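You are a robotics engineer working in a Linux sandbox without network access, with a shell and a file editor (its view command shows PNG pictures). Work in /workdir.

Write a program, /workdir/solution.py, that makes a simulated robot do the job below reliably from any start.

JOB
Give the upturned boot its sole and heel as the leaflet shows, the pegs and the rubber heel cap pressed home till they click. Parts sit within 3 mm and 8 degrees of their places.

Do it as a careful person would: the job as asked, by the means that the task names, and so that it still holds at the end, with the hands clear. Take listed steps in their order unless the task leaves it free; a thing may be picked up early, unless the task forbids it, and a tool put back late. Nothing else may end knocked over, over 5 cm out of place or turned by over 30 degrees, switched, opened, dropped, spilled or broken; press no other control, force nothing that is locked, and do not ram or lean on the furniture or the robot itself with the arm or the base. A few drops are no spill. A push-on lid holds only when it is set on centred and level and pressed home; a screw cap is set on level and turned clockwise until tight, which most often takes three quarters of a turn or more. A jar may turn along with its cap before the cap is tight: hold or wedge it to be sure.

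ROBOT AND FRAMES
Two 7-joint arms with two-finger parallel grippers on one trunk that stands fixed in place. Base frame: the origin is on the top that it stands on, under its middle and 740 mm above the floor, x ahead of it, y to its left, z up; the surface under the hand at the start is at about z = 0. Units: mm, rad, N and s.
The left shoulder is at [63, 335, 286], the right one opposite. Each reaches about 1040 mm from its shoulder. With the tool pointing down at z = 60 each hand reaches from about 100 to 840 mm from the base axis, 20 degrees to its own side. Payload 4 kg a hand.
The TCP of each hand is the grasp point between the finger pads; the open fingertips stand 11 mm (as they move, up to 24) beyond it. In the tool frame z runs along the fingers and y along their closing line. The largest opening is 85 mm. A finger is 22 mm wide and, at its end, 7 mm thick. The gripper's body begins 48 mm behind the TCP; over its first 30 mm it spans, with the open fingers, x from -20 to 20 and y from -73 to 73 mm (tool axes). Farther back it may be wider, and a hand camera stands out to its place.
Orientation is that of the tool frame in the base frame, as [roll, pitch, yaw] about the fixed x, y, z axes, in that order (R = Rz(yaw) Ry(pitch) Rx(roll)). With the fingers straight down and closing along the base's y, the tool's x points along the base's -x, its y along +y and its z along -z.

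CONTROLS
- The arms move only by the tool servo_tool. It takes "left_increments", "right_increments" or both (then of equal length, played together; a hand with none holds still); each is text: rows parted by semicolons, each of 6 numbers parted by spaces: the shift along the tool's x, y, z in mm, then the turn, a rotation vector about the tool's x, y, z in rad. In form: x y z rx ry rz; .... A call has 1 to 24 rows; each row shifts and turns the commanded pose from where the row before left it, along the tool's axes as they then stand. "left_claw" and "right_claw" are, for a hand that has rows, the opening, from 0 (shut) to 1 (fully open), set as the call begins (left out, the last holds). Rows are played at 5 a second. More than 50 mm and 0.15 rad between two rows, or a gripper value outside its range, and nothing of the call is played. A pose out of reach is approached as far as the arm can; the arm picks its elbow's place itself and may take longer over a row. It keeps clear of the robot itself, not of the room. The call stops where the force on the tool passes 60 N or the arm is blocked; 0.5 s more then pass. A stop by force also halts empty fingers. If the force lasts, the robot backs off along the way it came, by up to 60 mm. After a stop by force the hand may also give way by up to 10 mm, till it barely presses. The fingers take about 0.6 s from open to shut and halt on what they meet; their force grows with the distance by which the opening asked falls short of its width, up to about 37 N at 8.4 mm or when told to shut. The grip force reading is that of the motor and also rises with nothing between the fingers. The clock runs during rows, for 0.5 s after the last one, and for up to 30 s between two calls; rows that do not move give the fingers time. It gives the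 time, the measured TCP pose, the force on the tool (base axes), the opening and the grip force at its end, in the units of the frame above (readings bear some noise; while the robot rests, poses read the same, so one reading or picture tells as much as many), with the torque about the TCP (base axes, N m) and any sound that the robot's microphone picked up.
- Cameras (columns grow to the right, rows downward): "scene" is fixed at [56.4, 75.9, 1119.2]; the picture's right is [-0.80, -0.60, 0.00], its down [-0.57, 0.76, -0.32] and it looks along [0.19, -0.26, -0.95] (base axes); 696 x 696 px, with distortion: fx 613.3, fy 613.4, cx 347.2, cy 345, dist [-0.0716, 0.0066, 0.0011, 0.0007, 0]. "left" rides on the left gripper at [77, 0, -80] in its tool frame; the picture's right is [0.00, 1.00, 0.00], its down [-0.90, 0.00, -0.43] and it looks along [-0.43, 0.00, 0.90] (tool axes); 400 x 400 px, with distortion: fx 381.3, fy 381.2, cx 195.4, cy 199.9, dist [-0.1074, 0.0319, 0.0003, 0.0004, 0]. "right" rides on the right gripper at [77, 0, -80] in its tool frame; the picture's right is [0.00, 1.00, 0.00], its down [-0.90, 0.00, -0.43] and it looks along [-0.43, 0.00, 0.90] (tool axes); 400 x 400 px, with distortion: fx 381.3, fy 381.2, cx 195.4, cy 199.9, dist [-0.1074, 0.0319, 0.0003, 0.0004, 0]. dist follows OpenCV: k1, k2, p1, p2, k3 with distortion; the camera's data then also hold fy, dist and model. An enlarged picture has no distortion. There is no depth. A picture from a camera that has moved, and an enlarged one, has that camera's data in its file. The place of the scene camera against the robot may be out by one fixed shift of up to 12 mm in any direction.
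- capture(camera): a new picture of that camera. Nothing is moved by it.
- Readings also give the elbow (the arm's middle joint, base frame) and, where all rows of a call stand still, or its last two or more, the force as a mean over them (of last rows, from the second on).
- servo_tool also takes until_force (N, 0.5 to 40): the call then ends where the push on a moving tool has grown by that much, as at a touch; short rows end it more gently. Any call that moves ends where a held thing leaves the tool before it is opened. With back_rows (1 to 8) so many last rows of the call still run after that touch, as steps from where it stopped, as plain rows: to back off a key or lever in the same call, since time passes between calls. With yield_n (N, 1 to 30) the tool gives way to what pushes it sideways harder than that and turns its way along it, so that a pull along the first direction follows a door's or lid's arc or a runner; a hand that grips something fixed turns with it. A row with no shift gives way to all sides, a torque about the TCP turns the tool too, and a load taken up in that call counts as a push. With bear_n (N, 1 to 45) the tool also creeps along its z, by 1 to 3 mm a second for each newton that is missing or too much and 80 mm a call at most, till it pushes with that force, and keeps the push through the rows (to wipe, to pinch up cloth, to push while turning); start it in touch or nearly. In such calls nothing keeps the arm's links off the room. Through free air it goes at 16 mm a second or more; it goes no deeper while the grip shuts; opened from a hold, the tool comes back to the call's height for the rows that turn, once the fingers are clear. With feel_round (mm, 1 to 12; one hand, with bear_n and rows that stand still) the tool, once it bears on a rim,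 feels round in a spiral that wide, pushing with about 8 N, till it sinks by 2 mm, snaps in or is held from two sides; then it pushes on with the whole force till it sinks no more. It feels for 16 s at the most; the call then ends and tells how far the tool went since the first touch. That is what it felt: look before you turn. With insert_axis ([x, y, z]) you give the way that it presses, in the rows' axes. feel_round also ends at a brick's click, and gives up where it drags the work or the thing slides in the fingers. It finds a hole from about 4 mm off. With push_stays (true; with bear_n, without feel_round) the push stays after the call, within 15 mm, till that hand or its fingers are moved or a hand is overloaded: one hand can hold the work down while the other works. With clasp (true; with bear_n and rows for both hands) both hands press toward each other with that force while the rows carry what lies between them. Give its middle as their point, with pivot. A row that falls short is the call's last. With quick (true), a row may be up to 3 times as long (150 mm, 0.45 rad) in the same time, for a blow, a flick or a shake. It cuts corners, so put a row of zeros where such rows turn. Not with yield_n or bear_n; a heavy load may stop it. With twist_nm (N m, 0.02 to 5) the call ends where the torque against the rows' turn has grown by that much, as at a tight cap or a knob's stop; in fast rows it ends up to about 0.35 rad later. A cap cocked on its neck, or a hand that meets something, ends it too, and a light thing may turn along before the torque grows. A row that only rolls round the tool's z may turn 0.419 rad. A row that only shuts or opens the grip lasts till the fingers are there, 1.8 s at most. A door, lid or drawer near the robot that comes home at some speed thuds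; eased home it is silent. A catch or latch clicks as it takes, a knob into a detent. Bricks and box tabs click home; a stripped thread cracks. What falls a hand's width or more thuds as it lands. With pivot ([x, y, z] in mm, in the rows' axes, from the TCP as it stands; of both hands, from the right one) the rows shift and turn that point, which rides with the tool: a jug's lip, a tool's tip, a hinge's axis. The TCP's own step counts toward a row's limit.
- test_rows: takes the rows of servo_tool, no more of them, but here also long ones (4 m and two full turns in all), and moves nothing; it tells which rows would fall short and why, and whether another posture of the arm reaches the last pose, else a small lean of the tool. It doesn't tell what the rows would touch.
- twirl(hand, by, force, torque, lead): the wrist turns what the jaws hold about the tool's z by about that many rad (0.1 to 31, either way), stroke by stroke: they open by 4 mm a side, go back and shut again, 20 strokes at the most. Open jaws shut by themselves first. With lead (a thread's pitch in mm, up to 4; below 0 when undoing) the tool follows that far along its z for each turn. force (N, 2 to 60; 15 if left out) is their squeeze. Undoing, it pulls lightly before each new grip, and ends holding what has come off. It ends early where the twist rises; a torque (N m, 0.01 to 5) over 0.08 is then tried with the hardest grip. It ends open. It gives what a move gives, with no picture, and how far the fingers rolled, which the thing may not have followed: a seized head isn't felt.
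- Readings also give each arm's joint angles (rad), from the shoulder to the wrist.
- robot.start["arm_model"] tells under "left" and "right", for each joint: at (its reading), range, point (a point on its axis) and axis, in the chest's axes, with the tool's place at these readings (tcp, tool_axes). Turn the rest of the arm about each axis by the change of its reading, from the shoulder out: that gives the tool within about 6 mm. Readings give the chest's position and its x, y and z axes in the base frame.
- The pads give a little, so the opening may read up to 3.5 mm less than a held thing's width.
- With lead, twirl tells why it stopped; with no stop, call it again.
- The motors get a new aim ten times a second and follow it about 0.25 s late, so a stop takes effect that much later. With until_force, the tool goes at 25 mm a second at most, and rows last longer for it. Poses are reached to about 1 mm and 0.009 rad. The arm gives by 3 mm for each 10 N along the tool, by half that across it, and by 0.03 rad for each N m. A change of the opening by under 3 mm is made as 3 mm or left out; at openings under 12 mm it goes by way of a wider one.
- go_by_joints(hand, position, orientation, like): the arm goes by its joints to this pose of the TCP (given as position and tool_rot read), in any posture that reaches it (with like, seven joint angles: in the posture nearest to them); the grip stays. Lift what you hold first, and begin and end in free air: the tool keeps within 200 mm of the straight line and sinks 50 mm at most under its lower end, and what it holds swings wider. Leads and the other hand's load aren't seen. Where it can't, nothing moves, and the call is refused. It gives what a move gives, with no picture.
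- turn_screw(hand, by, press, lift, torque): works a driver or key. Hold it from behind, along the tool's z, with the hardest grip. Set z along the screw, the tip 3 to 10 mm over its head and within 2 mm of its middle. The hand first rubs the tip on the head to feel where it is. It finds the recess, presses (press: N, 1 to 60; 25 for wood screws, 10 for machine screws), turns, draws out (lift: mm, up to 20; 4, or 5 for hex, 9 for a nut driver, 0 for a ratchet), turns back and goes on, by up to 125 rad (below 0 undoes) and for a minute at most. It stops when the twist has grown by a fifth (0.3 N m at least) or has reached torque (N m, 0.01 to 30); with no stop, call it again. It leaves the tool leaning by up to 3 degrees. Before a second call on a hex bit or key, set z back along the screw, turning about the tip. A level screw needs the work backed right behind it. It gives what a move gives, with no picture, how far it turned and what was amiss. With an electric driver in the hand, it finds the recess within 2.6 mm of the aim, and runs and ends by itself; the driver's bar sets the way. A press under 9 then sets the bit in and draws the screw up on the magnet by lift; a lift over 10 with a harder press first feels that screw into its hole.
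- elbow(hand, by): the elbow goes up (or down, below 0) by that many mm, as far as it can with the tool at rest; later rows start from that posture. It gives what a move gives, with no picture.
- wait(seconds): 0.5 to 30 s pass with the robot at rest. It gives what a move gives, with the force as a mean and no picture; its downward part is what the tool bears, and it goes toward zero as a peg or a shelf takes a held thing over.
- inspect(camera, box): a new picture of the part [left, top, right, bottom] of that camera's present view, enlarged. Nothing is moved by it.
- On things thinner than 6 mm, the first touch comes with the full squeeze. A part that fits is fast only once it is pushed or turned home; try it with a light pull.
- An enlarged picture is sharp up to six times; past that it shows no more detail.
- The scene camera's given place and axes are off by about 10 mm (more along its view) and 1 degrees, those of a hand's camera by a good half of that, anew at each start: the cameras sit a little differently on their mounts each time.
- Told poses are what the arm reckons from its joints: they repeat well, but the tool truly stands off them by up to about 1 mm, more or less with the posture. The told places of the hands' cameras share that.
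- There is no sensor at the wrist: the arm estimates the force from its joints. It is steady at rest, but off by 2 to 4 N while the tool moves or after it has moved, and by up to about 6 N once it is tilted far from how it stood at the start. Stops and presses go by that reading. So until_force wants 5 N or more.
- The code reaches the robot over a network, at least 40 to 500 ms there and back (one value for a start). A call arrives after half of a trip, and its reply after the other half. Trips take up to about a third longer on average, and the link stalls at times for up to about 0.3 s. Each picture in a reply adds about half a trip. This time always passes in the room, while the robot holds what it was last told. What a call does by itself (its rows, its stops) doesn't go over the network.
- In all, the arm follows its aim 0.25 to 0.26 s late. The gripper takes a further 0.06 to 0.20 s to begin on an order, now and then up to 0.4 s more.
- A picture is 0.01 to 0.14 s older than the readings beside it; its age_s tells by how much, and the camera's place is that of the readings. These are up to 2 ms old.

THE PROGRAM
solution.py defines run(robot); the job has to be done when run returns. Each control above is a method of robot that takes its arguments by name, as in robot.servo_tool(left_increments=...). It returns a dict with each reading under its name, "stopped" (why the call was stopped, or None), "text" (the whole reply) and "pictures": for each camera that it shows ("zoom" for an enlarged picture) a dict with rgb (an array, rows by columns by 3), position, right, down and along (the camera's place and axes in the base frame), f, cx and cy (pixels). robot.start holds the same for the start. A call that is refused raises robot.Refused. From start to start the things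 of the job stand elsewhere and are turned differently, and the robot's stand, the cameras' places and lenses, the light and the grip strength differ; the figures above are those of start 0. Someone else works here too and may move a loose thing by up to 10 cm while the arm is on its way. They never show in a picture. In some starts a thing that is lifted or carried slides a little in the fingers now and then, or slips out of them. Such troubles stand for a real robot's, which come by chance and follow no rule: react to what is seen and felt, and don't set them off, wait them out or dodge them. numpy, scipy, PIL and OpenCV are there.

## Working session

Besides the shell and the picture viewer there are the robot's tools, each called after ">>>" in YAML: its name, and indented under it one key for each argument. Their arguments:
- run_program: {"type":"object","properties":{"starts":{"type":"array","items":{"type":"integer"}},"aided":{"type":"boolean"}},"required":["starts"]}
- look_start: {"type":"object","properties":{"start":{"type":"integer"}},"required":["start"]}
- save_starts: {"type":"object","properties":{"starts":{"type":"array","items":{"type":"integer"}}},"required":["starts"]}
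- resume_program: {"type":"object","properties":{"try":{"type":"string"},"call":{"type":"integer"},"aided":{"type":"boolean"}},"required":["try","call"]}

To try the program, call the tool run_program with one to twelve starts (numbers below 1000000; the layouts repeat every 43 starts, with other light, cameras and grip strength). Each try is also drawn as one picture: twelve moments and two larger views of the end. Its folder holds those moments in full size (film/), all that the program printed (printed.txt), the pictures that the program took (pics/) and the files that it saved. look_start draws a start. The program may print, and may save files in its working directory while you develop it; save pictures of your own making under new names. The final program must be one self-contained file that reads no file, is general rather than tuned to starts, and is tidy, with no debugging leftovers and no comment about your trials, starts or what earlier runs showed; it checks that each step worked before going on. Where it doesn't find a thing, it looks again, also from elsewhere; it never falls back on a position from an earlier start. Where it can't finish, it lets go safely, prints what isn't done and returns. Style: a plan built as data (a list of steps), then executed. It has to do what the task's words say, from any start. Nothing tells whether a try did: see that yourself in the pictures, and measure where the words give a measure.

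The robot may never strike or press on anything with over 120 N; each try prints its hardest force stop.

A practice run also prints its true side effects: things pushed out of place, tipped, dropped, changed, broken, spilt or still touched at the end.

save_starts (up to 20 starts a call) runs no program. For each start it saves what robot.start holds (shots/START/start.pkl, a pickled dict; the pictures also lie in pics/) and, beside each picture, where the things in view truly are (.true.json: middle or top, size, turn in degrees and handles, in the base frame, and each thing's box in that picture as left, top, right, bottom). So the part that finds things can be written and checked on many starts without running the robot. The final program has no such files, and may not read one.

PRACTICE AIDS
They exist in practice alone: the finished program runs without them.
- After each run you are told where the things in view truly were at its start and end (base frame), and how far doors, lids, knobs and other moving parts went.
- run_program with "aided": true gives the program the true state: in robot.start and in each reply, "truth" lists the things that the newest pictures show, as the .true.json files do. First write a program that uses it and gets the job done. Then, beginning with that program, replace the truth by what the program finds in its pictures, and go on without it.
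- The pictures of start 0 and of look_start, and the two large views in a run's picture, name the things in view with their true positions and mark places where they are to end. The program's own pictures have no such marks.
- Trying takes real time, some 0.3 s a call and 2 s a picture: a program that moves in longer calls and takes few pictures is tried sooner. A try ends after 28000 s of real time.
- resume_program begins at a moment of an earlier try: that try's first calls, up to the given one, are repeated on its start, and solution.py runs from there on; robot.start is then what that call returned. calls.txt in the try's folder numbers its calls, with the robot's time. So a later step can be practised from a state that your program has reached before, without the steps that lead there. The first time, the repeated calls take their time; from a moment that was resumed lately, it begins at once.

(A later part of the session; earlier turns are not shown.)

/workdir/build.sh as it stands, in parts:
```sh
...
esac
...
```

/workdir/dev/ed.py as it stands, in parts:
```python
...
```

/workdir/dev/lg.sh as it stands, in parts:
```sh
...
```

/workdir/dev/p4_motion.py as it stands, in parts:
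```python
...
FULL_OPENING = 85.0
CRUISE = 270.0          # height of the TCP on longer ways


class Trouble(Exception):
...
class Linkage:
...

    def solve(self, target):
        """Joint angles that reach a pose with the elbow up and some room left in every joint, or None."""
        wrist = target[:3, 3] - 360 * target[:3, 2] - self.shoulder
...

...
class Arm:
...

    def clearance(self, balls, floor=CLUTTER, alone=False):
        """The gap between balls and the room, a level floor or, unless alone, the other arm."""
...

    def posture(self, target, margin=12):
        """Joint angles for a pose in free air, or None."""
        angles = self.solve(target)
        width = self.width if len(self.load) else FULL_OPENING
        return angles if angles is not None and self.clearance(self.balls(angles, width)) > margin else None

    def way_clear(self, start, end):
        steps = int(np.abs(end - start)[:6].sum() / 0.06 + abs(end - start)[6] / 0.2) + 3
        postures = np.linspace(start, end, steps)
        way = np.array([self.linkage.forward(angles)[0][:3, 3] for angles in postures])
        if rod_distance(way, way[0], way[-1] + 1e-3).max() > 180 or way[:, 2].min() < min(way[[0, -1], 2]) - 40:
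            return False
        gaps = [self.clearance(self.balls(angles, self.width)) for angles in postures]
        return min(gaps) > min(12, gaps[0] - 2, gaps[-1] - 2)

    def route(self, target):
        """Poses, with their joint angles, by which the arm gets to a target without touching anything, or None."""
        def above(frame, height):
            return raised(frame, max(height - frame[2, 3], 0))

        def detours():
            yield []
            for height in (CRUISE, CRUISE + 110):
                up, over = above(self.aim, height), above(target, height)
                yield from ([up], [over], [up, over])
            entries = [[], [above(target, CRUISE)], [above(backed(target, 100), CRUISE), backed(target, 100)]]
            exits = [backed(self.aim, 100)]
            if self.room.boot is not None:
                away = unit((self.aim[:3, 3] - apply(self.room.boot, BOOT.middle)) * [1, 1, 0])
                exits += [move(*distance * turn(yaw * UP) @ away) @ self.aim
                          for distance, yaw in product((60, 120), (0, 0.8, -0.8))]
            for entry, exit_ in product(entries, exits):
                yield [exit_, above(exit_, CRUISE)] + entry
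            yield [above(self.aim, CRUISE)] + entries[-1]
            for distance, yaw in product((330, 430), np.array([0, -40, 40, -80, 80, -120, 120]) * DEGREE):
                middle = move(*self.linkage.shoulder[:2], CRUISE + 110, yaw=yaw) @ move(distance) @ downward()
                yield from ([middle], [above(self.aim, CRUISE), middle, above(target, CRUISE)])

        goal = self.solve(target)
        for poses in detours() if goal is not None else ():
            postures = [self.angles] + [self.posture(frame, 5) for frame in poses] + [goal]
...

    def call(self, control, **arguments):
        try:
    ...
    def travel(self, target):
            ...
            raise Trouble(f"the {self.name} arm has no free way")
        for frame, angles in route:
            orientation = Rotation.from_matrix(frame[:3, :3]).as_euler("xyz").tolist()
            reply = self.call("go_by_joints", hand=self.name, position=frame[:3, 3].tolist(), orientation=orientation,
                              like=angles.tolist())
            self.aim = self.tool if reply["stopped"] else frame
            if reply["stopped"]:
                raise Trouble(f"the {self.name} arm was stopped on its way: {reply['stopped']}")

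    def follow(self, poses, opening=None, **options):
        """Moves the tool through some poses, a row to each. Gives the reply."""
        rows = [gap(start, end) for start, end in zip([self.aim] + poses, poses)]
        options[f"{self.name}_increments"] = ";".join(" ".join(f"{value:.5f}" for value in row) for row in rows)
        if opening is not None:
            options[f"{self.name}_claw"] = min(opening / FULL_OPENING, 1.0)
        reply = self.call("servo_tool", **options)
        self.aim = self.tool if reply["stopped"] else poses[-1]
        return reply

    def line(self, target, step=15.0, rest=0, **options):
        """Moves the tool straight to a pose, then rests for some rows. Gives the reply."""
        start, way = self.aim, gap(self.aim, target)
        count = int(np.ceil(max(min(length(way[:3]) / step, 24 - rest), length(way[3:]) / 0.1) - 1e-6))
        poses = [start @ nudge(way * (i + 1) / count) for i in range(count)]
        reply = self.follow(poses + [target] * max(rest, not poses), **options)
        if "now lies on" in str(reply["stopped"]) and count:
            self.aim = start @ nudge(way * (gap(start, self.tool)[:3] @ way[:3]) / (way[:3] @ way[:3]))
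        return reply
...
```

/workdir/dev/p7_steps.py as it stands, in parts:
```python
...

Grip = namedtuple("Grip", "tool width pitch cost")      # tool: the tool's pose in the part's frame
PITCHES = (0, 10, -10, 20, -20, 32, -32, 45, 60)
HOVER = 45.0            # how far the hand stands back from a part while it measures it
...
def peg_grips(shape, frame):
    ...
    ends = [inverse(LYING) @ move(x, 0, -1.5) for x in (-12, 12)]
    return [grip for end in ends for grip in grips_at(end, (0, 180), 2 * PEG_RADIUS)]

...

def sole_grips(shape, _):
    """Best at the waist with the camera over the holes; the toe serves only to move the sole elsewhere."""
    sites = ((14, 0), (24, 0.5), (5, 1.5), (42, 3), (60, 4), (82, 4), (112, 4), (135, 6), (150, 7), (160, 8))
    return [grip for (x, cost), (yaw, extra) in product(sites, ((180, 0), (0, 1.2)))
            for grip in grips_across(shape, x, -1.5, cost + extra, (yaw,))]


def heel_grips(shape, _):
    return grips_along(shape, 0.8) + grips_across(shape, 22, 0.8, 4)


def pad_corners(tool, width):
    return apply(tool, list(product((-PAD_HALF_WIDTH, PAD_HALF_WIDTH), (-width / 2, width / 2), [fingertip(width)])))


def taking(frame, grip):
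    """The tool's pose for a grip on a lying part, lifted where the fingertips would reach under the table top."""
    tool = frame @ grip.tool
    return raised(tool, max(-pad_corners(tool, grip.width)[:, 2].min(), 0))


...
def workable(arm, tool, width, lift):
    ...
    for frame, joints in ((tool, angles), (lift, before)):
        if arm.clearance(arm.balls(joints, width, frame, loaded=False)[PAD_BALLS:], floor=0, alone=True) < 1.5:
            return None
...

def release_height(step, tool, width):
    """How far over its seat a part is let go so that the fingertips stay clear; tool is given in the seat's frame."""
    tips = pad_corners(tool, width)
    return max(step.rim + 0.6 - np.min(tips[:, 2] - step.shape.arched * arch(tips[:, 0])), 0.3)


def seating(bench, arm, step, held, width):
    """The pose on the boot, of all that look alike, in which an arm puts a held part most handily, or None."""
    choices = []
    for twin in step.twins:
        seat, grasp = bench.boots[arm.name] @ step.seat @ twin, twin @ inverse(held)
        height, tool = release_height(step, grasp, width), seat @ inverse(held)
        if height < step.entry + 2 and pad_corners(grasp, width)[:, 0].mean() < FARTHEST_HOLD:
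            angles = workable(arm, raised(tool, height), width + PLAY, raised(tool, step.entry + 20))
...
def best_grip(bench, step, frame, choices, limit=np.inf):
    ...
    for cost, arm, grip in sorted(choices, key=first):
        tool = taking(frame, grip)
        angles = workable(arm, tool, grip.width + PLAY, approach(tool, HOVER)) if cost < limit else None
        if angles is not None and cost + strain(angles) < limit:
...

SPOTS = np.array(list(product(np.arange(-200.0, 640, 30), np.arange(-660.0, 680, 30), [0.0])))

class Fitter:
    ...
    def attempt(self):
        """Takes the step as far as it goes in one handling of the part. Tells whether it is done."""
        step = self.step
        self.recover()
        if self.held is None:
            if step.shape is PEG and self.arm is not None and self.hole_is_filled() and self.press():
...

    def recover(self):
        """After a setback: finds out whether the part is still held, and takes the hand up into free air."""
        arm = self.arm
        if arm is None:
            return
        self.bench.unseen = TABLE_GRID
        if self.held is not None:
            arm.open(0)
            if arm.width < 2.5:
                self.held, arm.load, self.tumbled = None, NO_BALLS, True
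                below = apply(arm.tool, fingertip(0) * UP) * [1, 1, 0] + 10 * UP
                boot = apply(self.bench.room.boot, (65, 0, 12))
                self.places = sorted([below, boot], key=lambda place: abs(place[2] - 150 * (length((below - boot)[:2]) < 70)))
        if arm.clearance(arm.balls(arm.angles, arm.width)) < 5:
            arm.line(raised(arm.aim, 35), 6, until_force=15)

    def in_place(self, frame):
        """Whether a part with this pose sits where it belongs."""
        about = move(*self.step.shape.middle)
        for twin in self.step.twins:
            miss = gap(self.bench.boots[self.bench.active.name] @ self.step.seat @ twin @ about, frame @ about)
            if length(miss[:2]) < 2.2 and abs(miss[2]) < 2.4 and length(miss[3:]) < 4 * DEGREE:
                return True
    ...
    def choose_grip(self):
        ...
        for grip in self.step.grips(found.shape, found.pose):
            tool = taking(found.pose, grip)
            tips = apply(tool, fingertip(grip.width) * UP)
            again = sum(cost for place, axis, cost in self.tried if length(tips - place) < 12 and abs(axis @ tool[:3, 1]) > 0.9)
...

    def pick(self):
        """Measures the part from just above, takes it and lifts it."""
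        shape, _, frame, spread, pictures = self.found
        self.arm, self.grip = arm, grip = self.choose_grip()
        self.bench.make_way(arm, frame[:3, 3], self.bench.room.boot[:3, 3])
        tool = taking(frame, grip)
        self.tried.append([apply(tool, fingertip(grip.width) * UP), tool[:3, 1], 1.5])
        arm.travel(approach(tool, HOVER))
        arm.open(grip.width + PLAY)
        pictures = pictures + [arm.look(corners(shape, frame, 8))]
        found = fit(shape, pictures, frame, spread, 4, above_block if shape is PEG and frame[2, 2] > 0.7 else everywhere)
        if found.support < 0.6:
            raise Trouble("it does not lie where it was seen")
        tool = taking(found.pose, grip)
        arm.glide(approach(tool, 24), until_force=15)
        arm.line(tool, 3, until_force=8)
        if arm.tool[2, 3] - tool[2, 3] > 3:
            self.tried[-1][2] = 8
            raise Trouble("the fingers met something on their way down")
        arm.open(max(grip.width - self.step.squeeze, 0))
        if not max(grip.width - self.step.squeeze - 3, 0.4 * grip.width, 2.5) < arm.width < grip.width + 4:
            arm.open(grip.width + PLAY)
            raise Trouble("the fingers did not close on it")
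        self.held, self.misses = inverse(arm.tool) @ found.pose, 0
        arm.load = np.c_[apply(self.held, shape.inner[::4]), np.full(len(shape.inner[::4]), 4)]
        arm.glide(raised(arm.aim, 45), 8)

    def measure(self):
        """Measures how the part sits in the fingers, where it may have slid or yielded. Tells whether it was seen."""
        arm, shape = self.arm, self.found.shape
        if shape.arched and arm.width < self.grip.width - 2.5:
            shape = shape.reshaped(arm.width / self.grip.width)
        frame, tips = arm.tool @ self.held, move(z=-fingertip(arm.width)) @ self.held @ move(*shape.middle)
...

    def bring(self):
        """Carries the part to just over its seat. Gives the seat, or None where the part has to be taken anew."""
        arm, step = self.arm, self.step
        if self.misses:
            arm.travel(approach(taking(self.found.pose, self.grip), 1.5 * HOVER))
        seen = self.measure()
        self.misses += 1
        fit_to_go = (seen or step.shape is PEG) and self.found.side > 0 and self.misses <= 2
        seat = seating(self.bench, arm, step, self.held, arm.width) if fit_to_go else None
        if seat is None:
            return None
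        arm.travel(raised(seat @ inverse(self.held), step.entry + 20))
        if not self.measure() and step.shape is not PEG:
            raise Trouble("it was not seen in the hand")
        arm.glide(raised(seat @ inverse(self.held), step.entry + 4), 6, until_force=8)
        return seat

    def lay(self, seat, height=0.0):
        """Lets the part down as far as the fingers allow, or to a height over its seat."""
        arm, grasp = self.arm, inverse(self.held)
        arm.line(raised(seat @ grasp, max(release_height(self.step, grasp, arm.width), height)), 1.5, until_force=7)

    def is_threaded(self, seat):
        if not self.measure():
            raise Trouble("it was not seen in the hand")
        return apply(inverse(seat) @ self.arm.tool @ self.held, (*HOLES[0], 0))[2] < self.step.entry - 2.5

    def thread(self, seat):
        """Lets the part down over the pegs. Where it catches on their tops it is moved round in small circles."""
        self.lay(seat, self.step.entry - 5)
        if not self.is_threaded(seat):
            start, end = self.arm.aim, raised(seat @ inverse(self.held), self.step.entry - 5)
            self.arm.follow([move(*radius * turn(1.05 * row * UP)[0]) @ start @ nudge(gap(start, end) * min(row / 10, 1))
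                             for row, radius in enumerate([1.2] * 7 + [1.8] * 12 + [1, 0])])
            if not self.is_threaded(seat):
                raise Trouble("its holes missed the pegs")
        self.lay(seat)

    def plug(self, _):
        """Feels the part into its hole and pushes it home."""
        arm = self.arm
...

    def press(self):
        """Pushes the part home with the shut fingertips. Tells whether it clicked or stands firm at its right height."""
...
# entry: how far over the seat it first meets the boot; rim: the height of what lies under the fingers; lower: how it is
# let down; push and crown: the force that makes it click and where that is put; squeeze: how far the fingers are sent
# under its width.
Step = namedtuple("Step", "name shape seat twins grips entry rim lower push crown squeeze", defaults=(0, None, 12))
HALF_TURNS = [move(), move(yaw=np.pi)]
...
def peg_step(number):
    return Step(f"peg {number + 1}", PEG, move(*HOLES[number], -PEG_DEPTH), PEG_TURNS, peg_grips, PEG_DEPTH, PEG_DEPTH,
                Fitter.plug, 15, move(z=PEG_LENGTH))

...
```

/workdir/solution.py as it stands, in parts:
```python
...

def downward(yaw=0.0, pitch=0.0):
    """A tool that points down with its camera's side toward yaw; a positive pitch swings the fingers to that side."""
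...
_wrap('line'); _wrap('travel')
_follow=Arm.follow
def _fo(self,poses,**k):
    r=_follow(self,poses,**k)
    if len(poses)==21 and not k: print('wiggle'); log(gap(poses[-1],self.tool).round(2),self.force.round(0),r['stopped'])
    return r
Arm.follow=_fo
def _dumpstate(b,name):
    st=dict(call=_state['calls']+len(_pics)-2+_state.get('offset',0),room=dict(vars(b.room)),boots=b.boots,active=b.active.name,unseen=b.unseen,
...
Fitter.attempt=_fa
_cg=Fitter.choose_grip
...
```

View /workdir/pics/a.png

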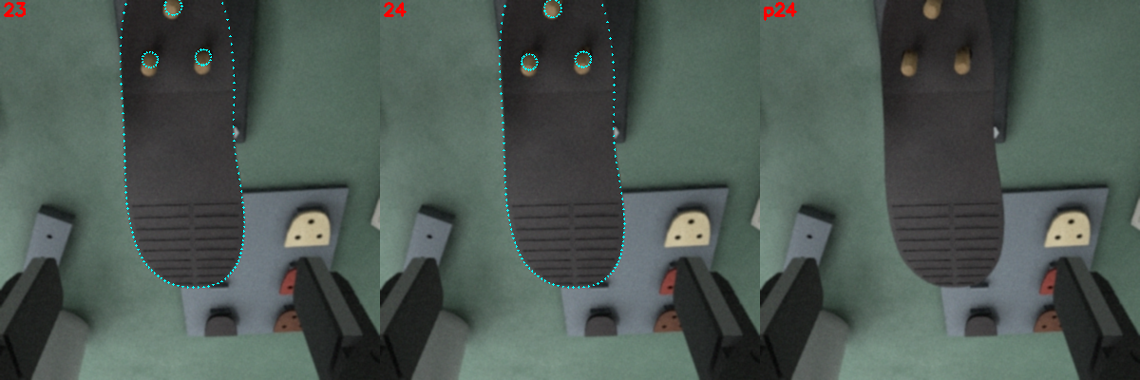

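```bash
cd /workdir; grep -h "fit[0-9]* OUTSOLE" runs/034_start11/log.txt runs/035_start11/log.txt runs/033_start11/log.txt | awk 'NR>0' | grep -v "(3[0-9][0-9]\." | cut -c1-150; dev/lg.sh 025_start1 'midsole' 80 170 | grep -v "^ fit" | head -40
```

```text
   fit17 OUTSOLE p[19] (268.27 128.81 171.22 | 0.36 8.30 -88.47) sup 0.96 moved [-1.46  3.21 12.72  0.26  8.31  1.39]
   fit18 OUTSOLE p[19] (268.29 128.85 171.40 | 0.40 8.35 -88.48) sup 0.96 moved [-2.3   3.21 -1.87  0.2   0.33  1.4 ]
   fit19 OUTSOLE p[19, 20] (268.27 129.08 171.47 | 0.44 8.45 -88.49) sup 0.93 moved [-0.27 -0.04  0.    0.08  0.15 -0.02]
   fit23 OUTSOLE p[24] (266.92 124.73 147.29 | -0.14 0.99 -89.69) sup 0.81 moved [ 2.02  0.24 -1.   -0.14  0.99  0.2 ]
   fit24 OUTSOLE p[24] (267.14 125.00 148.61 | -0.02 1.37 -89.77) sup 0.78 moved [  2.81   0.32 -14.32  -0.03  -6.65   0.12]
   fit17 OUTSOLE p[19] (267.31 127.76 164.64 | 1.14 5.42 -90.14) sup 0.84 moved [-0.46 -0.25 10.19  1.15  5.42 -0.3 ]
   fit18 OUTSOLE p[19] (267.59 124.47 170.07 | 1.24 8.17 -90.27) sup 0.91 moved [ 2.23 -0.18 -2.31  1.29  0.14 -0.38]
   fit19 OUTSOLE p[19, 20] (267.76 124.69 170.13 | 1.10 8.17 -90.27) sup 0.90 moved [-0.23  0.18  0.01 -0.13  0.   -0.  ]
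   fit23 OUTSOLE p[24] (266.57 125.44 145.38 | -0.25 0.19 -89.17) sup 0.80 moved [ 1.15  0.63 -1.79 -0.25  0.19  0.72]
   fit24 OUTSOLE p[24] (266.42 125.00 147.62 | -0.29 1.08 -89.08) sup 0.82 moved [  2.83   0.61 -14.9   -0.35  -6.95   0.79]
   fit17 OUTSOLE p[19] (266.00 126.01 143.51 | -0.38 -0.80 -87.55) sup 0.81 moved [ 0.29  2.32 -2.29 -0.36 -0.81  2.33]
   fit18 OUTSOLE p[19] (266.13 125.04 145.83 | -0.35 0.31 -87.58) sup 0.76 moved [  2.67   2.41 -15.66  -0.52  -7.72   2.28]
STEP leather midsole call 175
 r travel t404 #176 [168. 228.6 212.6] err [-0.04 0.26 0.11 0.11 -0. -0.21] w51.2 F[ 1. 1. -1.] 
 r line t406 #177 [168. 228.6 212.6] err [-0.11 0.36 0.3 0.11 -0. -0.21] w85.2 F[ 0. 1. -1.] {'opening': 85.0} 
 grip right (51.58 -1.16 21.09 | 180.00 9.77 180.00) pitch 0 cost 0.0 side 1 cpu 0.1
 r travel t420 #182 [171.7 233.5 66.2] err [ 0.14 -0.34 0.54 0.19 -0.2 -0.2 ] w85.2 F[-1. 2. -3.] 
 r line t422 #183 [171.7 233.5 66.2] err [ 0. -0.34 -0.45 0.19 -0.2 -0.2 ] w64.0 F[-1. 2. -3.] {'opening': 63.9} 
 r line t424 #185 [171.8 236.7 45.3] err [ 0.2 0.55 0.05 0.07 -0.25 -0.18] w64.0 F[-0. 2. -1.] {'until_force': 15.0} 
 r line t426 #186 [171.7 239.9 21.5] err [ 0.08 -0.2 0.59 0.07 -0.25 -0.18] w64.0 F[-1. 2. 1.] {'until_force': 8.0} 
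 r line t428 #187 [171.7 239.9 21.5] err [ 0.09 -0. -0.02 0.07 -0.25 -0.18] w55.6 F[-1. 2. 2.] {'opening': 42.9} 
 r line t430 #188 [171.7 239.9 66.5] err [-0.16 0.09 0.32 0.07 -0.25 -0.18] w55.6 F[-0. 1. -2.] 
 r travel t430 #189 [266.1 124.4 211.5] err [139.46 -94.13 123.01 28.07 0.31 177.12] w55.6 F[-0. 1. -2.] 
>>> fitting the leather midsole: the right arm has no free way
 r line t433 #190 [171.7 239.9 66.5] err [-0.05 -0. 0.4 0.07 -0.25 -0.18] w55.6 F[-0. 1. -2.] {'opening': 0.0} 
 r line t435 #191 [171.7 239.9 101.5] err [ 0.08 -0.3 0.59 0.07 -0.25 -0.18] w55.6 F[-1. 3. -3.] {'until_force': 15.0} 
 r travel t436 #192 [171.8 230.4 88.4] err [-0.25 -0.24 0.08 0.19 -0.2 -0.2 ] w55.6 F[-1. 2. -3.] 
 r travel t436 #193 [265.7 124.5 211.7] err [126.2 -93.13 103.23 28.01 0.46 177.16] w55.6 F[-1. 2. -3.] 
>>> fitting the leather midsole: the right arm has no free way
 r line t439 #194 [171.8 230.4 88.4] err [-0.12 -0.14 0.27 0.19 -0.2 -0.2 ] w55.6 F[-1. 2. -3.] {'opening': 0.0} 
 r line t441 #195 [171.8 230.4 123.4] err [-0.64 -0.34 -0.57 0.19 -0.2 -0.2 ] w55.6 F[-2. 3. -2.] {'until_force': 15.0} 
 r travel t443 #196 [171.8 230.4 88.4] err [ 0.37 -0.04 0.2 0.19 -0.2 -0.2 ] w55.6 F[ 0. 2. -2.] 
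>>> leather midsole: set_down
 r travel t454 #200 [ 580. -150. 95.8] err [-0.2 -0. -0.06 0.09 -0. -0.25] w55.6 F[ 0. 1. -2.] 
 r line t458 #201 [ 580. -150. 35.8] err [-0.3 -0.1 -0.36 0.09 -0.17 -0.14] w55.6 F[ 0. 3. -1.] {'until_force': 7.0} 
 r line t460 #202 [ 580. -150. 35.8] err [-0. 0.2 -0.06 0.09 -0.17 -0.14] w64.4 F[ 1. 2. -2.] {'opening': 64.6} 
 r line t461 #203 [ 580. -150. 103.3] err [-0.1 0.5 -0.06 0.21 -0.17 -0.14] w64.4 F[-1. 2. -2.] 
>>> leather midsole: attempt returned False
 r travel t464 #204 [ 577.2 -108. 210.6] err [ 0.34 0.03 -0.5 0.1 0.11 0.28] w64.4 F[-1. 2. -2.] 
 r line t465 #205 [ 577.2 -108. 210.6] err [ 0.01 -0.19 0.45 0.11 0.11 -0.05] w85.2 F[-1. 2. -2.] {'opening': 85.0} 
 grip right (51.58 -1.16 21.09 | 180.00 9.77 180.00) pitch 0 cost 0.0 side 1 cpu 0.1
 r travel t469 #208 [ 580.1 -158.9 66.4] err [ 0.41 -0.12 0.73 0.08 -0.09 0.07] w85.2 F[-0. 2. -2.] 
 r line t471 #209 [ 580.1 -158.9 66.4] err [ 0.5 -0.22 0.62 0.06 0.02 -0.04] w64.4 F[-0. 2. -1.] {'opening': 63.9} 
 r line t473 #211 [ 579.8 -155.5 45.3] err [-0.42 0.27 0.65 -0.23 0.06 0.06] w64.4 F[ 0. 1. -1.] {'until_force': 15.0} 
 r line t475 #212 [ 579.7 -152.3 21.5] err [ 0.49 0.01 0.64 -0.23 0.06 0.06] w64.4 F[-1. 2. -1.] {'until_force': 8.0} 
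 r line t477 #213 [ 579.7 -152.3 21.5] err [-0.07 -0.19 -0.59 -0.23 -0.06 0.06] w55.6 F[-1. 2. -1.] {'opening': 42.9} 
 r line t479 #214 [ 579.7 -152.3 66.5] err [ 0.26 -0.39 -0.33 -0.23 0.06 0.06] w55.6 F[ 0. 2. -2.] 
 r travel t489 #217 [265.8 124.7 212.2] err [ 0.16 -0.16 0.12 -0.15 0.12 0.08] w55.6 F[-2. 1. -3.] 
 r line t491 #219 [265.6 125.3 195.8] err [-0.16 0.07 0.6 0.14 0.09 0.11] w55.6 F[-2. 0. -1.] {'until_force': 8.0} 
 r line t493 #220 [265.6 125.3 186.8] err [ 0.35 0.48 -1.11 0.15 0.26 0.17] w55.6 F[-2. 1. 1.] {'until_force': 7.0} 
>>> wiggle [-0.18 -0.24 0.12 0. 0. 0. ] [ 0. 3. -3.] None
>>> fitting the leather midsole: its holes missed the pegs
```

```bash
cd /workdir; for f in runs/0[12]*/log.txt; do grep -n -B2 "left the tool" $f | grep -v ">>>" | grep -E "^[0-9]+[-:]  [lr] " | sed -E 's/stopped in row.*|stopped.*/LEFT/; s/  +/ /g' | cut -c1-130 | tail -n +2 | sed "s|^|$(basename $(dirname $f)) |"; done | grep LEFT | awk '{k=$1; if(c[k]++<3) print}'
```

```text
017_start5 106: r travel t234 #100 [ 316.7 -137.7 192.4] err [-218.82 66.6 -41.32 14.88 -0.89 178.68] w0.0 F[-1. -0. -2.] LEFT
021_start21 53: r line t184 #58 [198.8 316.3 21.6] err [ 0.16 -3.01 -14.45 0.41 0.15 -0.03] w0.0 F[-0. -1. 0.] {'opening': 0.0} LEFT
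024_start0 96: r travel t234 #94 [328. -96.7 209.8] err [-37.65 90.88 -12.89 1.27 -2.66 9.58] w0.0 F[-0. -1. -1.] LEFT
025_start1 105: r line t271 #105 [ 220.7 -113.2 92.8] err [-0.65 0.24 -0.12 0.02 0.13 -0.03] w0.0 F[-0. 1. -1.] LEFT
025_start1 230: r travel t509 #226 [ 580.4 -162. 88.7] err [ -32.8 5.6 -177.35 -0.37 -0.12 -3.11] w5.2 F[-1. -0. -1.] LEFT
025_start10 127: r line t269 #112 [129.4 119. 82.4] err [-0.37 0.12 -0.07 0.09 0.08 -0.01] w0.0 F[-2. 1. -1.] LEFT
025_start11 283: l line t590 #252 [430.6 434.6 66.5] err [-0.03 0.38 1.54 0.18 0.2 0.09] w43.2 F[-1. 1. -3.] LEFT
025_start11 313: l travel t626 #268 [266.6 95.3 208.1] err [ 3.47 10.32 -4.45 3.58 1.05 6.8 ] w40.0 F[-1. -3. -1.] LEFT
025_start14 347: l line t612 #286 [ 129.9 -150.3 90.2] err [ 0.56 0.28 11.91 -0.25 0.11 0.07] w0.0 F[ 3. 0. -2.] LEFT
025_start6 154: r travel t361 #148 [317.2 12.7 192.8] err [-166.52 26.48 -39.06 16.8 2.43 154.03] w0.0 F[ 0. 1. -2.] LEFT
```

```bash
cd /workdir/dev
python3 - <<'E'
from ed import *
sub('p1','''def downward(''','''def roll_pitch_yaw(frame):
    rest = turn(-heading(frame) * UP) @ frame[:3, :3]
    return np.array([np.arctan2(-rest[1, 2], rest[1, 1]), np.arctan2(-rest[2, 0], rest[0, 0]), heading(frame)])


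def downward(''')
s=open('p4_motion.py').read()
a=s.index('    def clearance(self, balls'); b=s.index('    def solve(self, target):\n        angles = self.linkage')
s=s[:a]+'''    def gaps(self, balls, floor=CLUTTER, alone=False):
        """The gaps between each ball and the room, a level floor and, unless alone, the other arm."""
        gaps = [self.room.distance(balls[:, :3]), balls[:, 2] - floor]
        if not alone:
            other = self.other.balls(self.other.angles, self.other.width)
            gaps.append((length(balls[:, None, :3] - other[:, :3]) - other[:, 3] - 20).min(1))
        return gaps - balls[:, 3]

'''+s[b:]
a=s.index('    def posture(self, target'); b=s.index('    def call(self, control')
s=s[:a]+'''    def posture(self, target, margin=12):
        """Joint angles for a pose in free air, or None."""
        angles = self.solve(target)
        width = self.width if len(self.load) else FULL_OPENING
        return angles if angles is not None and self.gaps(self.balls(angles, width)).min() > margin else None

    def way_clear(self, start, end, least):
        """Whether the arm keeps some gaps while its joints go straight from one posture to another."""
        postures = np.linspace(start, end, int(np.abs(end - start)[:6].sum() / 0.06 + abs(end - start)[6] / 0.2) + 3)
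        way = np.array([self.linkage.forward(angles)[0][:3, 3] for angles in postures])
        if rod_distance(way, way[0], way[-1] + 1e-3).max() > 180 or way[:, 2].min() < min(way[[0, -1], 2]) - 40:
            return False
        return abs(end[0] - start[0]) < 1.7 and all(np.all(self.gaps(self.balls(angles, self.width)) > least)
                                                    for offset in (2, 0, 1, 3) for angles in postures[offset::4])

    def route(self, target):
        """Stops by which the arm gets to a target without touching anything, or None.

        Ways grow from both ends, first straight up and then at random, until two of them can be joined.
        """
        ends = Stop(self.aim, self.angles), Stop(target, self.solve(target))
        if ends[1].angles is None:
            return None
        least = np.minimum(np.minimum(*[self.gaps(self.balls(end.angles, self.width)) for end in ends]) - 3, 10)
        if self.way_clear(self.angles, ends[1].angles, least):
            return ends[1:]
        trees, chance = [[[end]] for end in ends], np.random.default_rng(0)
        for trial in range(160):
            own, others = trees[trial % 2], trees[1 - trial % 2]
            way = own[chance.integers(len(own)) * (trial > 5)]
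            if trial < 6:
                tool = raised(way[-1].tool, max(CRUISE + 80 * (trial // 2 - 1) - way[-1].tool[2, 3], 30))
            else:
                tool = way[-1].tool @ nudge(gap(way[-1].tool, others[0][0].tool) * chance.uniform(-0.1, 0.4))
                tool = move(*chance.normal(20 * UP, 60)) @ tool @ move(yaw=chance.normal(0, 0.5))
            stop = Stop(tool, self.solve(tool))
            if stop.angles is not None and self.way_clear(way[-1].angles, stop.angles, least):
                own.append(way + [stop])
                for other in sorted(others, key=lambda other: (len(other) > 1) * length(other[-1].angles - stop.angles))[:3]:
                    if self.way_clear(stop.angles, other[-1].angles, least):
                        return (own[-1] + other[::-1])[::1 - 2 * (trial % 2)][1:]
        return None

'''+s[b:]
open('p4_motion.py','w').write(s)
sub('p4','''        for frame, angles in route:
            orientation = Rotation.from_matrix(frame[:3, :3]).as_euler("xyz").tolist()
            reply = self.call("go_by_joints", hand=self.name, position=frame[:3, 3].tolist(), orientation=orientation,
                              like=angles.tolist())
            self.aim = self.tool if reply["stopped"] else frame
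''','''        for tool, angles in route:
            reply = self.call("go_by_joints", hand=self.name, position=tool[:3, 3].tolist(),
                              orientation=roll_pitch_yaw(tool).tolist(), like=angles.tolist())
            self.aim = self.tool if reply["stopped"] else tool
''')
sub('p4','''CRUISE = 270.0          # height of the TCP on longer ways
''','''CRUISE = 270.0          # height of the TCP on longer ways
Stop = namedtuple("Stop", "tool angles")
''')
sub('p4','''    def follow(self, poses, opening=None, **options):
        """Moves the tool through some poses, a row to each. Gives the reply."""
        rows = [gap(start, end) for start, end in zip([self.aim] + poses, poses)]
        options[f"{self.name}_increments"] = ";".join(" ".join(f"{value:.5f}" for value in row) for row in rows)
        if opening is not None:
            options[f"{self.name}_claw"] = min(opening / FULL_OPENING, 1.0)
        reply = self.call("servo_tool", **options)
        self.aim = self.tool if reply["stopped"] else poses[-1]
        return reply

    def line(self, target, step=15.0, rest=0, **options):
        """Moves the tool straight to a pose, then rests for some rows. Gives the reply."""
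        start, way = self.aim, gap(self.aim, target)
        count = int(np.ceil(max(min(length(way[:3]) / step, 24 - rest), length(way[3:]) / 0.1) - 1e-6))
        poses = [start @ nudge(way * (i + 1) / count) for i in range(count)]
        reply = self.follow(poses + [target] * max(rest, not poses), **options)
        if "now lies on" in str(reply["stopped"]) and count:
''','''    def line(self, target, step=15.0, rest=0, opening=None, **options):
        """Moves the tool straight to a pose, then rests for some rows. Gives the reply."""
        start, way = self.aim, gap(self.aim, target)
        count = int(np.ceil(max(min(length(way[:3]) / step, 24 - rest), length(way[3:]) / 0.1) - 1e-6))
        poses = [start @ nudge(way * i / count) for i in range(count)] + [target] * (1 + max(rest, count == 0))
        rows = [" ".join(f"{value:.5f}" for value in gap(*pair)) for pair in zip(poses, poses[1:])]
        options[f"{self.name}_increments"] = ";".join(rows)
        if opening is not None:
            options[f"{self.name}_claw"] = min(opening / FULL_OPENING, 1.0)
        reply = self.call("servo_tool", **options)
        self.aim = self.tool if reply["stopped"] else target
        if "now lies on" in str(reply["stopped"]) and count:
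''')
sub('x_debug','''_follow=Arm.follow
def _fo(self,poses,**k):
    r=_follow(self,poses,**k)
    if len(poses)==21 and not k: print('wiggle'); log(gap(poses[-1],self.tool).round(2),self.force.round(0),r['stopped'])
    return r
Arm.follow=_fo
''','''_route=Arm.route
def _ro(self,target):
    t=_time.time(); r=_route(self,target)
    if r is None or len(r)>3 or _time.time()-t>2: log('   route',self.name,r and len(r),'cpu %.1f'%(_time.time()-t))
    if r is None: _pk.dump((dict(vars(self.room)),{a.name:(a.aim,a.angles,a.width,a.load) for a in (self,self.other)},self.name,target),open('noroute%d.pkl'%min(len(_rooms),3),'wb')); _rooms.append(0)
    return r
Arm.route=_ro
''')
# ---- grips
sub('p7','''Grip = namedtuple("Grip", "tool width pitch cost")      # tool: the tool's pose in the part's frame
''','''# tool: the tool's pose in the part's frame; squeeze: how far the fingers are sent under the part's width.
Grip = namedtuple("Grip", "tool width pitch cost squeeze", defaults=(20.0,))
''')
sub('p7','''    return [grip for end in ends for grip in grips_at(end, (0, 180), 2 * PEG_RADIUS)]''','''    return [grip._replace(squeeze=3) for end in ends for grip in grips_at(end, (0, 180), 2 * PEG_RADIUS)]''')
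s=open('p7_steps.py').read()
a=s.index('def sole_grips'); b=s.index('def heel_grips')
s=s[:a]+'''def sole_grips(shape, _):
    """Best at the heel, with the holes between the fingers; the toe serves only to move the sole elsewhere."""
    sites = ((14, 0), (24, 0.5), (5, 1.5), (42, 3), (60, 4), (82, 4), (112, 4), (135, 6), (150, 7), (160, 8))
    return [grip for x, cost in sites for grip in grips_across(shape, x, -1.5, cost)]


def soft_sole_grips(shape, _):
    """A soft sole is held weakly, so best at its middle; far from there it needs a harder squeeze."""
    offsets = (0, -10, 10, -22, 22, -40, 38, -65, 53, 68, 78)
    return [grip._replace(squeeze=20 + max(abs(x) - 15, 0)) for x in offsets
            for grip in grips_across(shape, 82 + x, -2.5, abs(x) / 9)]


'''+s[b:]
open('p7_steps.py','w').write(s)
sub('p7','''def taking(frame, grip):
    """The tool's pose for a grip on a lying part, lifted where the fingertips would reach under the table top."""
    tool = frame @ grip.tool
    return raised(tool, max(-pad_corners(tool, grip.width)[:, 2].min(), 0))
''','''def release_height(step, tool, width):
    """How far over its seat a part is let go so that the fingertips stay clear; tool is given in the seat's frame."""
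    tips = pad_corners(tool, width)
    return max(step.rim + 0.6 - np.min(tips[:, 2] - step.shape.arched * arch(tips[:, 0])), 0)


def taking(bench, step, frame, grip):
    """The tool's pose for a grip on a lying part, lifted where the fingertips would meet the table or the boot."""
    tool = frame @ grip.tool
    if frame[2, 3] > SEAT_HEIGHT - 10 and step.entry > step.rim:
        return raised(tool, release_height(step, inverse(bench.room.boot @ step.seat) @ tool, grip.width))
    return raised(tool, max(-pad_corners(tool, grip.width)[:, 2].min(), 0))
''')
sub('p7','''def release_height(step, tool, width):
    """How far over its seat a part is let go so that the fingertips stay clear; tool is given in the seat's frame."""
    tips = pad_corners(tool, width)
    return max(step.rim + 0.6 - np.min(tips[:, 2] - step.shape.arched * arch(tips[:, 0])), 0.3)


''','')
sub('p7','''        if arm.clearance(arm.balls(joints, width, frame, loaded=False)[PAD_BALLS:], floor=0, alone=True) < 1.5:''','''        if arm.gaps(arm.balls(joints, width, frame, loaded=False)[PAD_BALLS:], floor=0, alone=True).min() < 1.5:''')
sub('p7','''        tool = taking(frame, grip)
        angles = workable''','''        tool = taking(bench, step, frame, grip)
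        angles = workable''')
sub('p7','''            tool = taking(found.pose, grip)
            tips = apply''','''            tool = taking(self.bench, self.step, found.pose, grip)
            tips = apply''')
s=open('p7_steps.py').read()
a=s.index('    def recover(self):'); b=s.index('    def in_place')
s=s[:a]+'''    def recover(self):
        """After a setback: finds out whether the part is still held, and takes the hand up into free air."""
        arm = self.arm
        if arm is None:
            return
        self.bench.unseen = TABLE_GRID
        if self.held is not None:
            arm.call("wait", seconds=1)
            if not self.is_gripped():
                self.held, arm.load, self.tumbled = None, NO_BALLS, True
                below = apply(arm.tool, fingertip(0) * UP) * [1, 1, 0] + 10 * UP
                boot = apply(self.bench.room.boot, (65, 0, 12))
                self.places = [boot, below][::1 if length((below - boot)[:2]) < 70 else -1]
        balls = arm.balls(arm.angles, arm.width)
        if arm.gaps(balls).min() < min(arm.gaps(balls + [0, 0, 35, 0]).min(), 5):
            arm.line(raised(arm.aim, 35), 6, until_force=15)

    def is_gripped(self):
        return max(self.grip.width - self.grip.squeeze + 1, 2.5) < self.arm.width < self.grip.width + 4

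'''+s[b:]
a=s.index('    def pick(self):'); b=s.index('    def measure(self):')
s=s[:a]+'''    def pick(self):
        """Measures the part from just above, takes it and lifts it."""
        bench, step, (shape, _, frame, spread, pictures) = self.bench, self.step, self.found
        self.arm, self.grip = arm, grip = self.choose_grip()
        bench.make_way(arm, frame[:3, 3], bench.room.boot[:3, 3])
        tool = taking(bench, step, frame, grip)
        self.tried.append([apply(tool, fingertip(grip.width) * UP), tool[:3, 1], 1.5])
        arm.travel(approach(tool, HOVER))
        arm.open(grip.width + PLAY)
        pictures = pictures + [arm.look(corners(shape, frame, 8))]
        found = fit(shape, pictures, frame, spread, 4, above_block if shape is PEG and frame[2, 2] > 0.7 else everywhere)
        if found.support < 0.6:
            raise Trouble("it does not lie where it was seen")
        tool = taking(bench, step, found.pose, grip)
        arm.glide(approach(tool, 24), until_force=15)
        thin = self.tumbled and step.shape in (PEG, SHANK)      # then the fingertips go down till they touch
        arm.line(raised(tool, -4 * thin), 3 - thin, until_force=8)
        if arm.tool[2, 3] - tool[2, 3] > 3 + thin:
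            self.tried[-1][2] = 8
            raise Trouble("the fingers met something on their way down")
        arm.open(max(grip.width - grip.squeeze, 0))
        soft = self.is_gripped() and arm.width < grip.width - 5 and step.grips is sole_grips
        if soft or not self.is_gripped():
            arm.open(grip.width + PLAY)
            if soft:
                self.step, self.tried = step._replace(grips=soft_sole_grips, lower=Fitter.spread), []
            raise Trouble("it yields, and has to be taken by its middle" if soft else "the fingers did not close on it")
        self.held, self.misses = inverse(arm.tool) @ found.pose, 0
        arm.load = np.c_[apply(self.held, shape.inner[::4]), np.full(len(shape.inner[::4]), 4)]
        arm.glide(raised(arm.aim, 45), 8)

'''+s[b:]
a=s.index('    def bring(self):'); b=s.index('    def press(self):')
s=s[:a]+'''    def bring(self):
        """Carries the part to over its seat. Gives the seat, or None where the part has to be taken anew."""
        arm, step = self.arm, self.step
        self.misses += 1
        fit_to_go = (self.measure() or step.shape is PEG) and self.found.side > 0 and self.misses <= 2
        seat = seating(self.bench, arm, step, self.held, arm.width) if fit_to_go else None
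        if seat is not None:
            arm.travel(raised(seat @ inverse(self.held), step.entry + 20))
            if not (self.measure() or step.shape is PEG and self.is_gripped()):
                raise Trouble("it was not seen in the hand")
        return seat

    def lay(self, seat, height=0.3):
        """Lets the part down as far as the fingers allow, or to a height over its seat."""
        arm, grasp = self.arm, inverse(self.held)
        if (arm.aim @ self.held)[2, 3] - seat[2, 3] > self.step.entry + 10:
            arm.glide(raised(seat @ grasp, self.step.entry + 4), 6, until_force=8)
        arm.line(raised(seat @ grasp, max(release_height(self.step, grasp, self.grip.width), height)), 1.5, until_force=8)

    def feel_in(self, seat):
        """Starts the pegs in their holes: straight down or, if they meet the rims, a little to one side after another."""
        arm, step = self.arm, self.step
        for offset in PROBES:
            place = move(*offset) @ seat
            arm.glide(raised(place @ inverse(self.held), step.entry + 3), 5, until_force=10 + 10 * any(offset))
            arm.line(raised(place @ inverse(self.held), step.entry - 7), 1.5, until_force=8)
            if not self.is_gripped() or step.shape.arched and not self.measure():
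                raise Trouble("it was not seen in the hand")
            part = arm.tool @ self.held
            if part[2, 2] * seat[2, 2] < np.cos(12 * DEGREE):
                break
            if part[2, 3] - seat[2, 3] < step.entry - 2.5:
                return place
        raise Trouble("the pegs did not find the holes")

    def thread(self, seat):
        self.lay(self.feel_in(seat))

    def push(self, seat):
        """Starts the part on its way in and pushes it home."""
        self.arm.clicked = False
        home = self.feel_in(seat) @ inverse(self.held)
        self.arm.line(raised(home, -GIVE * self.step.push), 1.5, until_force=self.step.push)

    def spread(self, seat):
        """A squashed sole's holes do not fit: it is let go just over the pegs, spreads, sinks, and is then squared up."""
        arm = self.arm
        self.lay(seat, self.step.entry + 0.8)
        arm.open(FULL_OPENING)
        self.lay(seat)
        arm.open(self.grip.width - 2)

'''+s[b:]
open('p7_steps.py','w').write(s)
sub('p7','''            if length(miss[:2]) < 2.2 and abs(miss[2]) < 2.4 and''','''            if length(miss[:2]) < 2.3 and -4 < miss[2] * twin[2, 2] < 2.2 and''')
sub('p7','''SPOTS = np.array''','''PROBES = [(0, 0)] + [1.4 * turn(number * np.pi / 3 * UP)[0, :2] for number in (0, 3, 1, 4, 2, 5)]
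SPOTS = np.array''')
sub('p7','''        step = self.step
        self.recover()
''','''        step = self.step
        self.recover()
''')
sub('p7','''let down; push and crown: the force that makes it click and where that is put; squeeze: how far the fingers are sent
# under its width.
Step = namedtuple("Step", "name shape seat twins grips entry rim lower push crown squeeze", defaults=(0, None, 12))''','''let down; push and crown: the force that makes it click and where that is put.
Step = namedtuple("Step", "name shape seat twins grips entry rim lower push crown", defaults=(0, None))''')
sub('p7','Fitter.plug, 15','Fitter.push, 15')
sub('x_debug','''_cg=Fitter.choose_grip''','''_fin=Fitter.feel_in
def _fe(self,seat):
    p=_fin(self,seat); d=(p-seat)[:2,3]
    if length(d)>0: print(self.step.name+': probe %s'%d.round(1))
    return p
Fitter.feel_in=_fe
_cg=Fitter.choose_grip''')
E
cd ..; ./build.sh; grep -n "clearance" solution.py; cd dev; cat > t7.py <<'E'
from off import *
import time
b=bench_at('025_start1','leather midsole'); a=b.right
put(a,move(171.7,239.9,66.5)@downward(heading(a.aim)),55.6)
for yaw in range(0,360,60):
    for name in ('left','right'):
        a=b.arms[name]; T=move(300,-200 if name=='right' else 300,80)@downward(yaw*DEGREE)
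        t=time.time(); r=a.route(T); print(name,yaw,r and len(r),'%.2f'%(time.time()-t))
T=downward(1,np.pi/2); print(np.abs(move(0,0,0,*roll_pitch_yaw(T))-T).max())
E
python3 t7.py
```

```text
1765 solution.py
left 0 1 0.05
right 0 3 0.09
left 60 1 0.06
right 60 3 0.09
left 120 1 0.06
right 120 3 0.16
left 180 None 2.74
right 180 3 0.17
left 240 1 0.06
right 240 3 0.09
left 300 1 0.06
right 300 3 0.09
1.1102230246251565e-16
```

```bash
cd /workdir/dev; python3 - <<'E'
from ed import *
sub('p7','''        arm, step = self.arm, self.step
        for offset in PROBES:''','''        arm, step, held = self.arm, self.step, self.held
        for offset in PROBES:''')
sub('p7','''            part = arm.tool @ self.held
            if part[2, 2] * seat[2, 2] < np.cos(12 * DEGREE):
                break
            if part[2, 3] - seat[2, 3] < step.entry - 2.5:
                return place
''','''            if (arm.tool @ self.held)[2, 3] - seat[2, 3] < step.entry - 2.5:
                return place
            if length(gap(held, self.held)[3:]) > 12 * DEGREE:
                break
''')
E
cd ..; ./build.sh
```

```text
1764 solution.py
```

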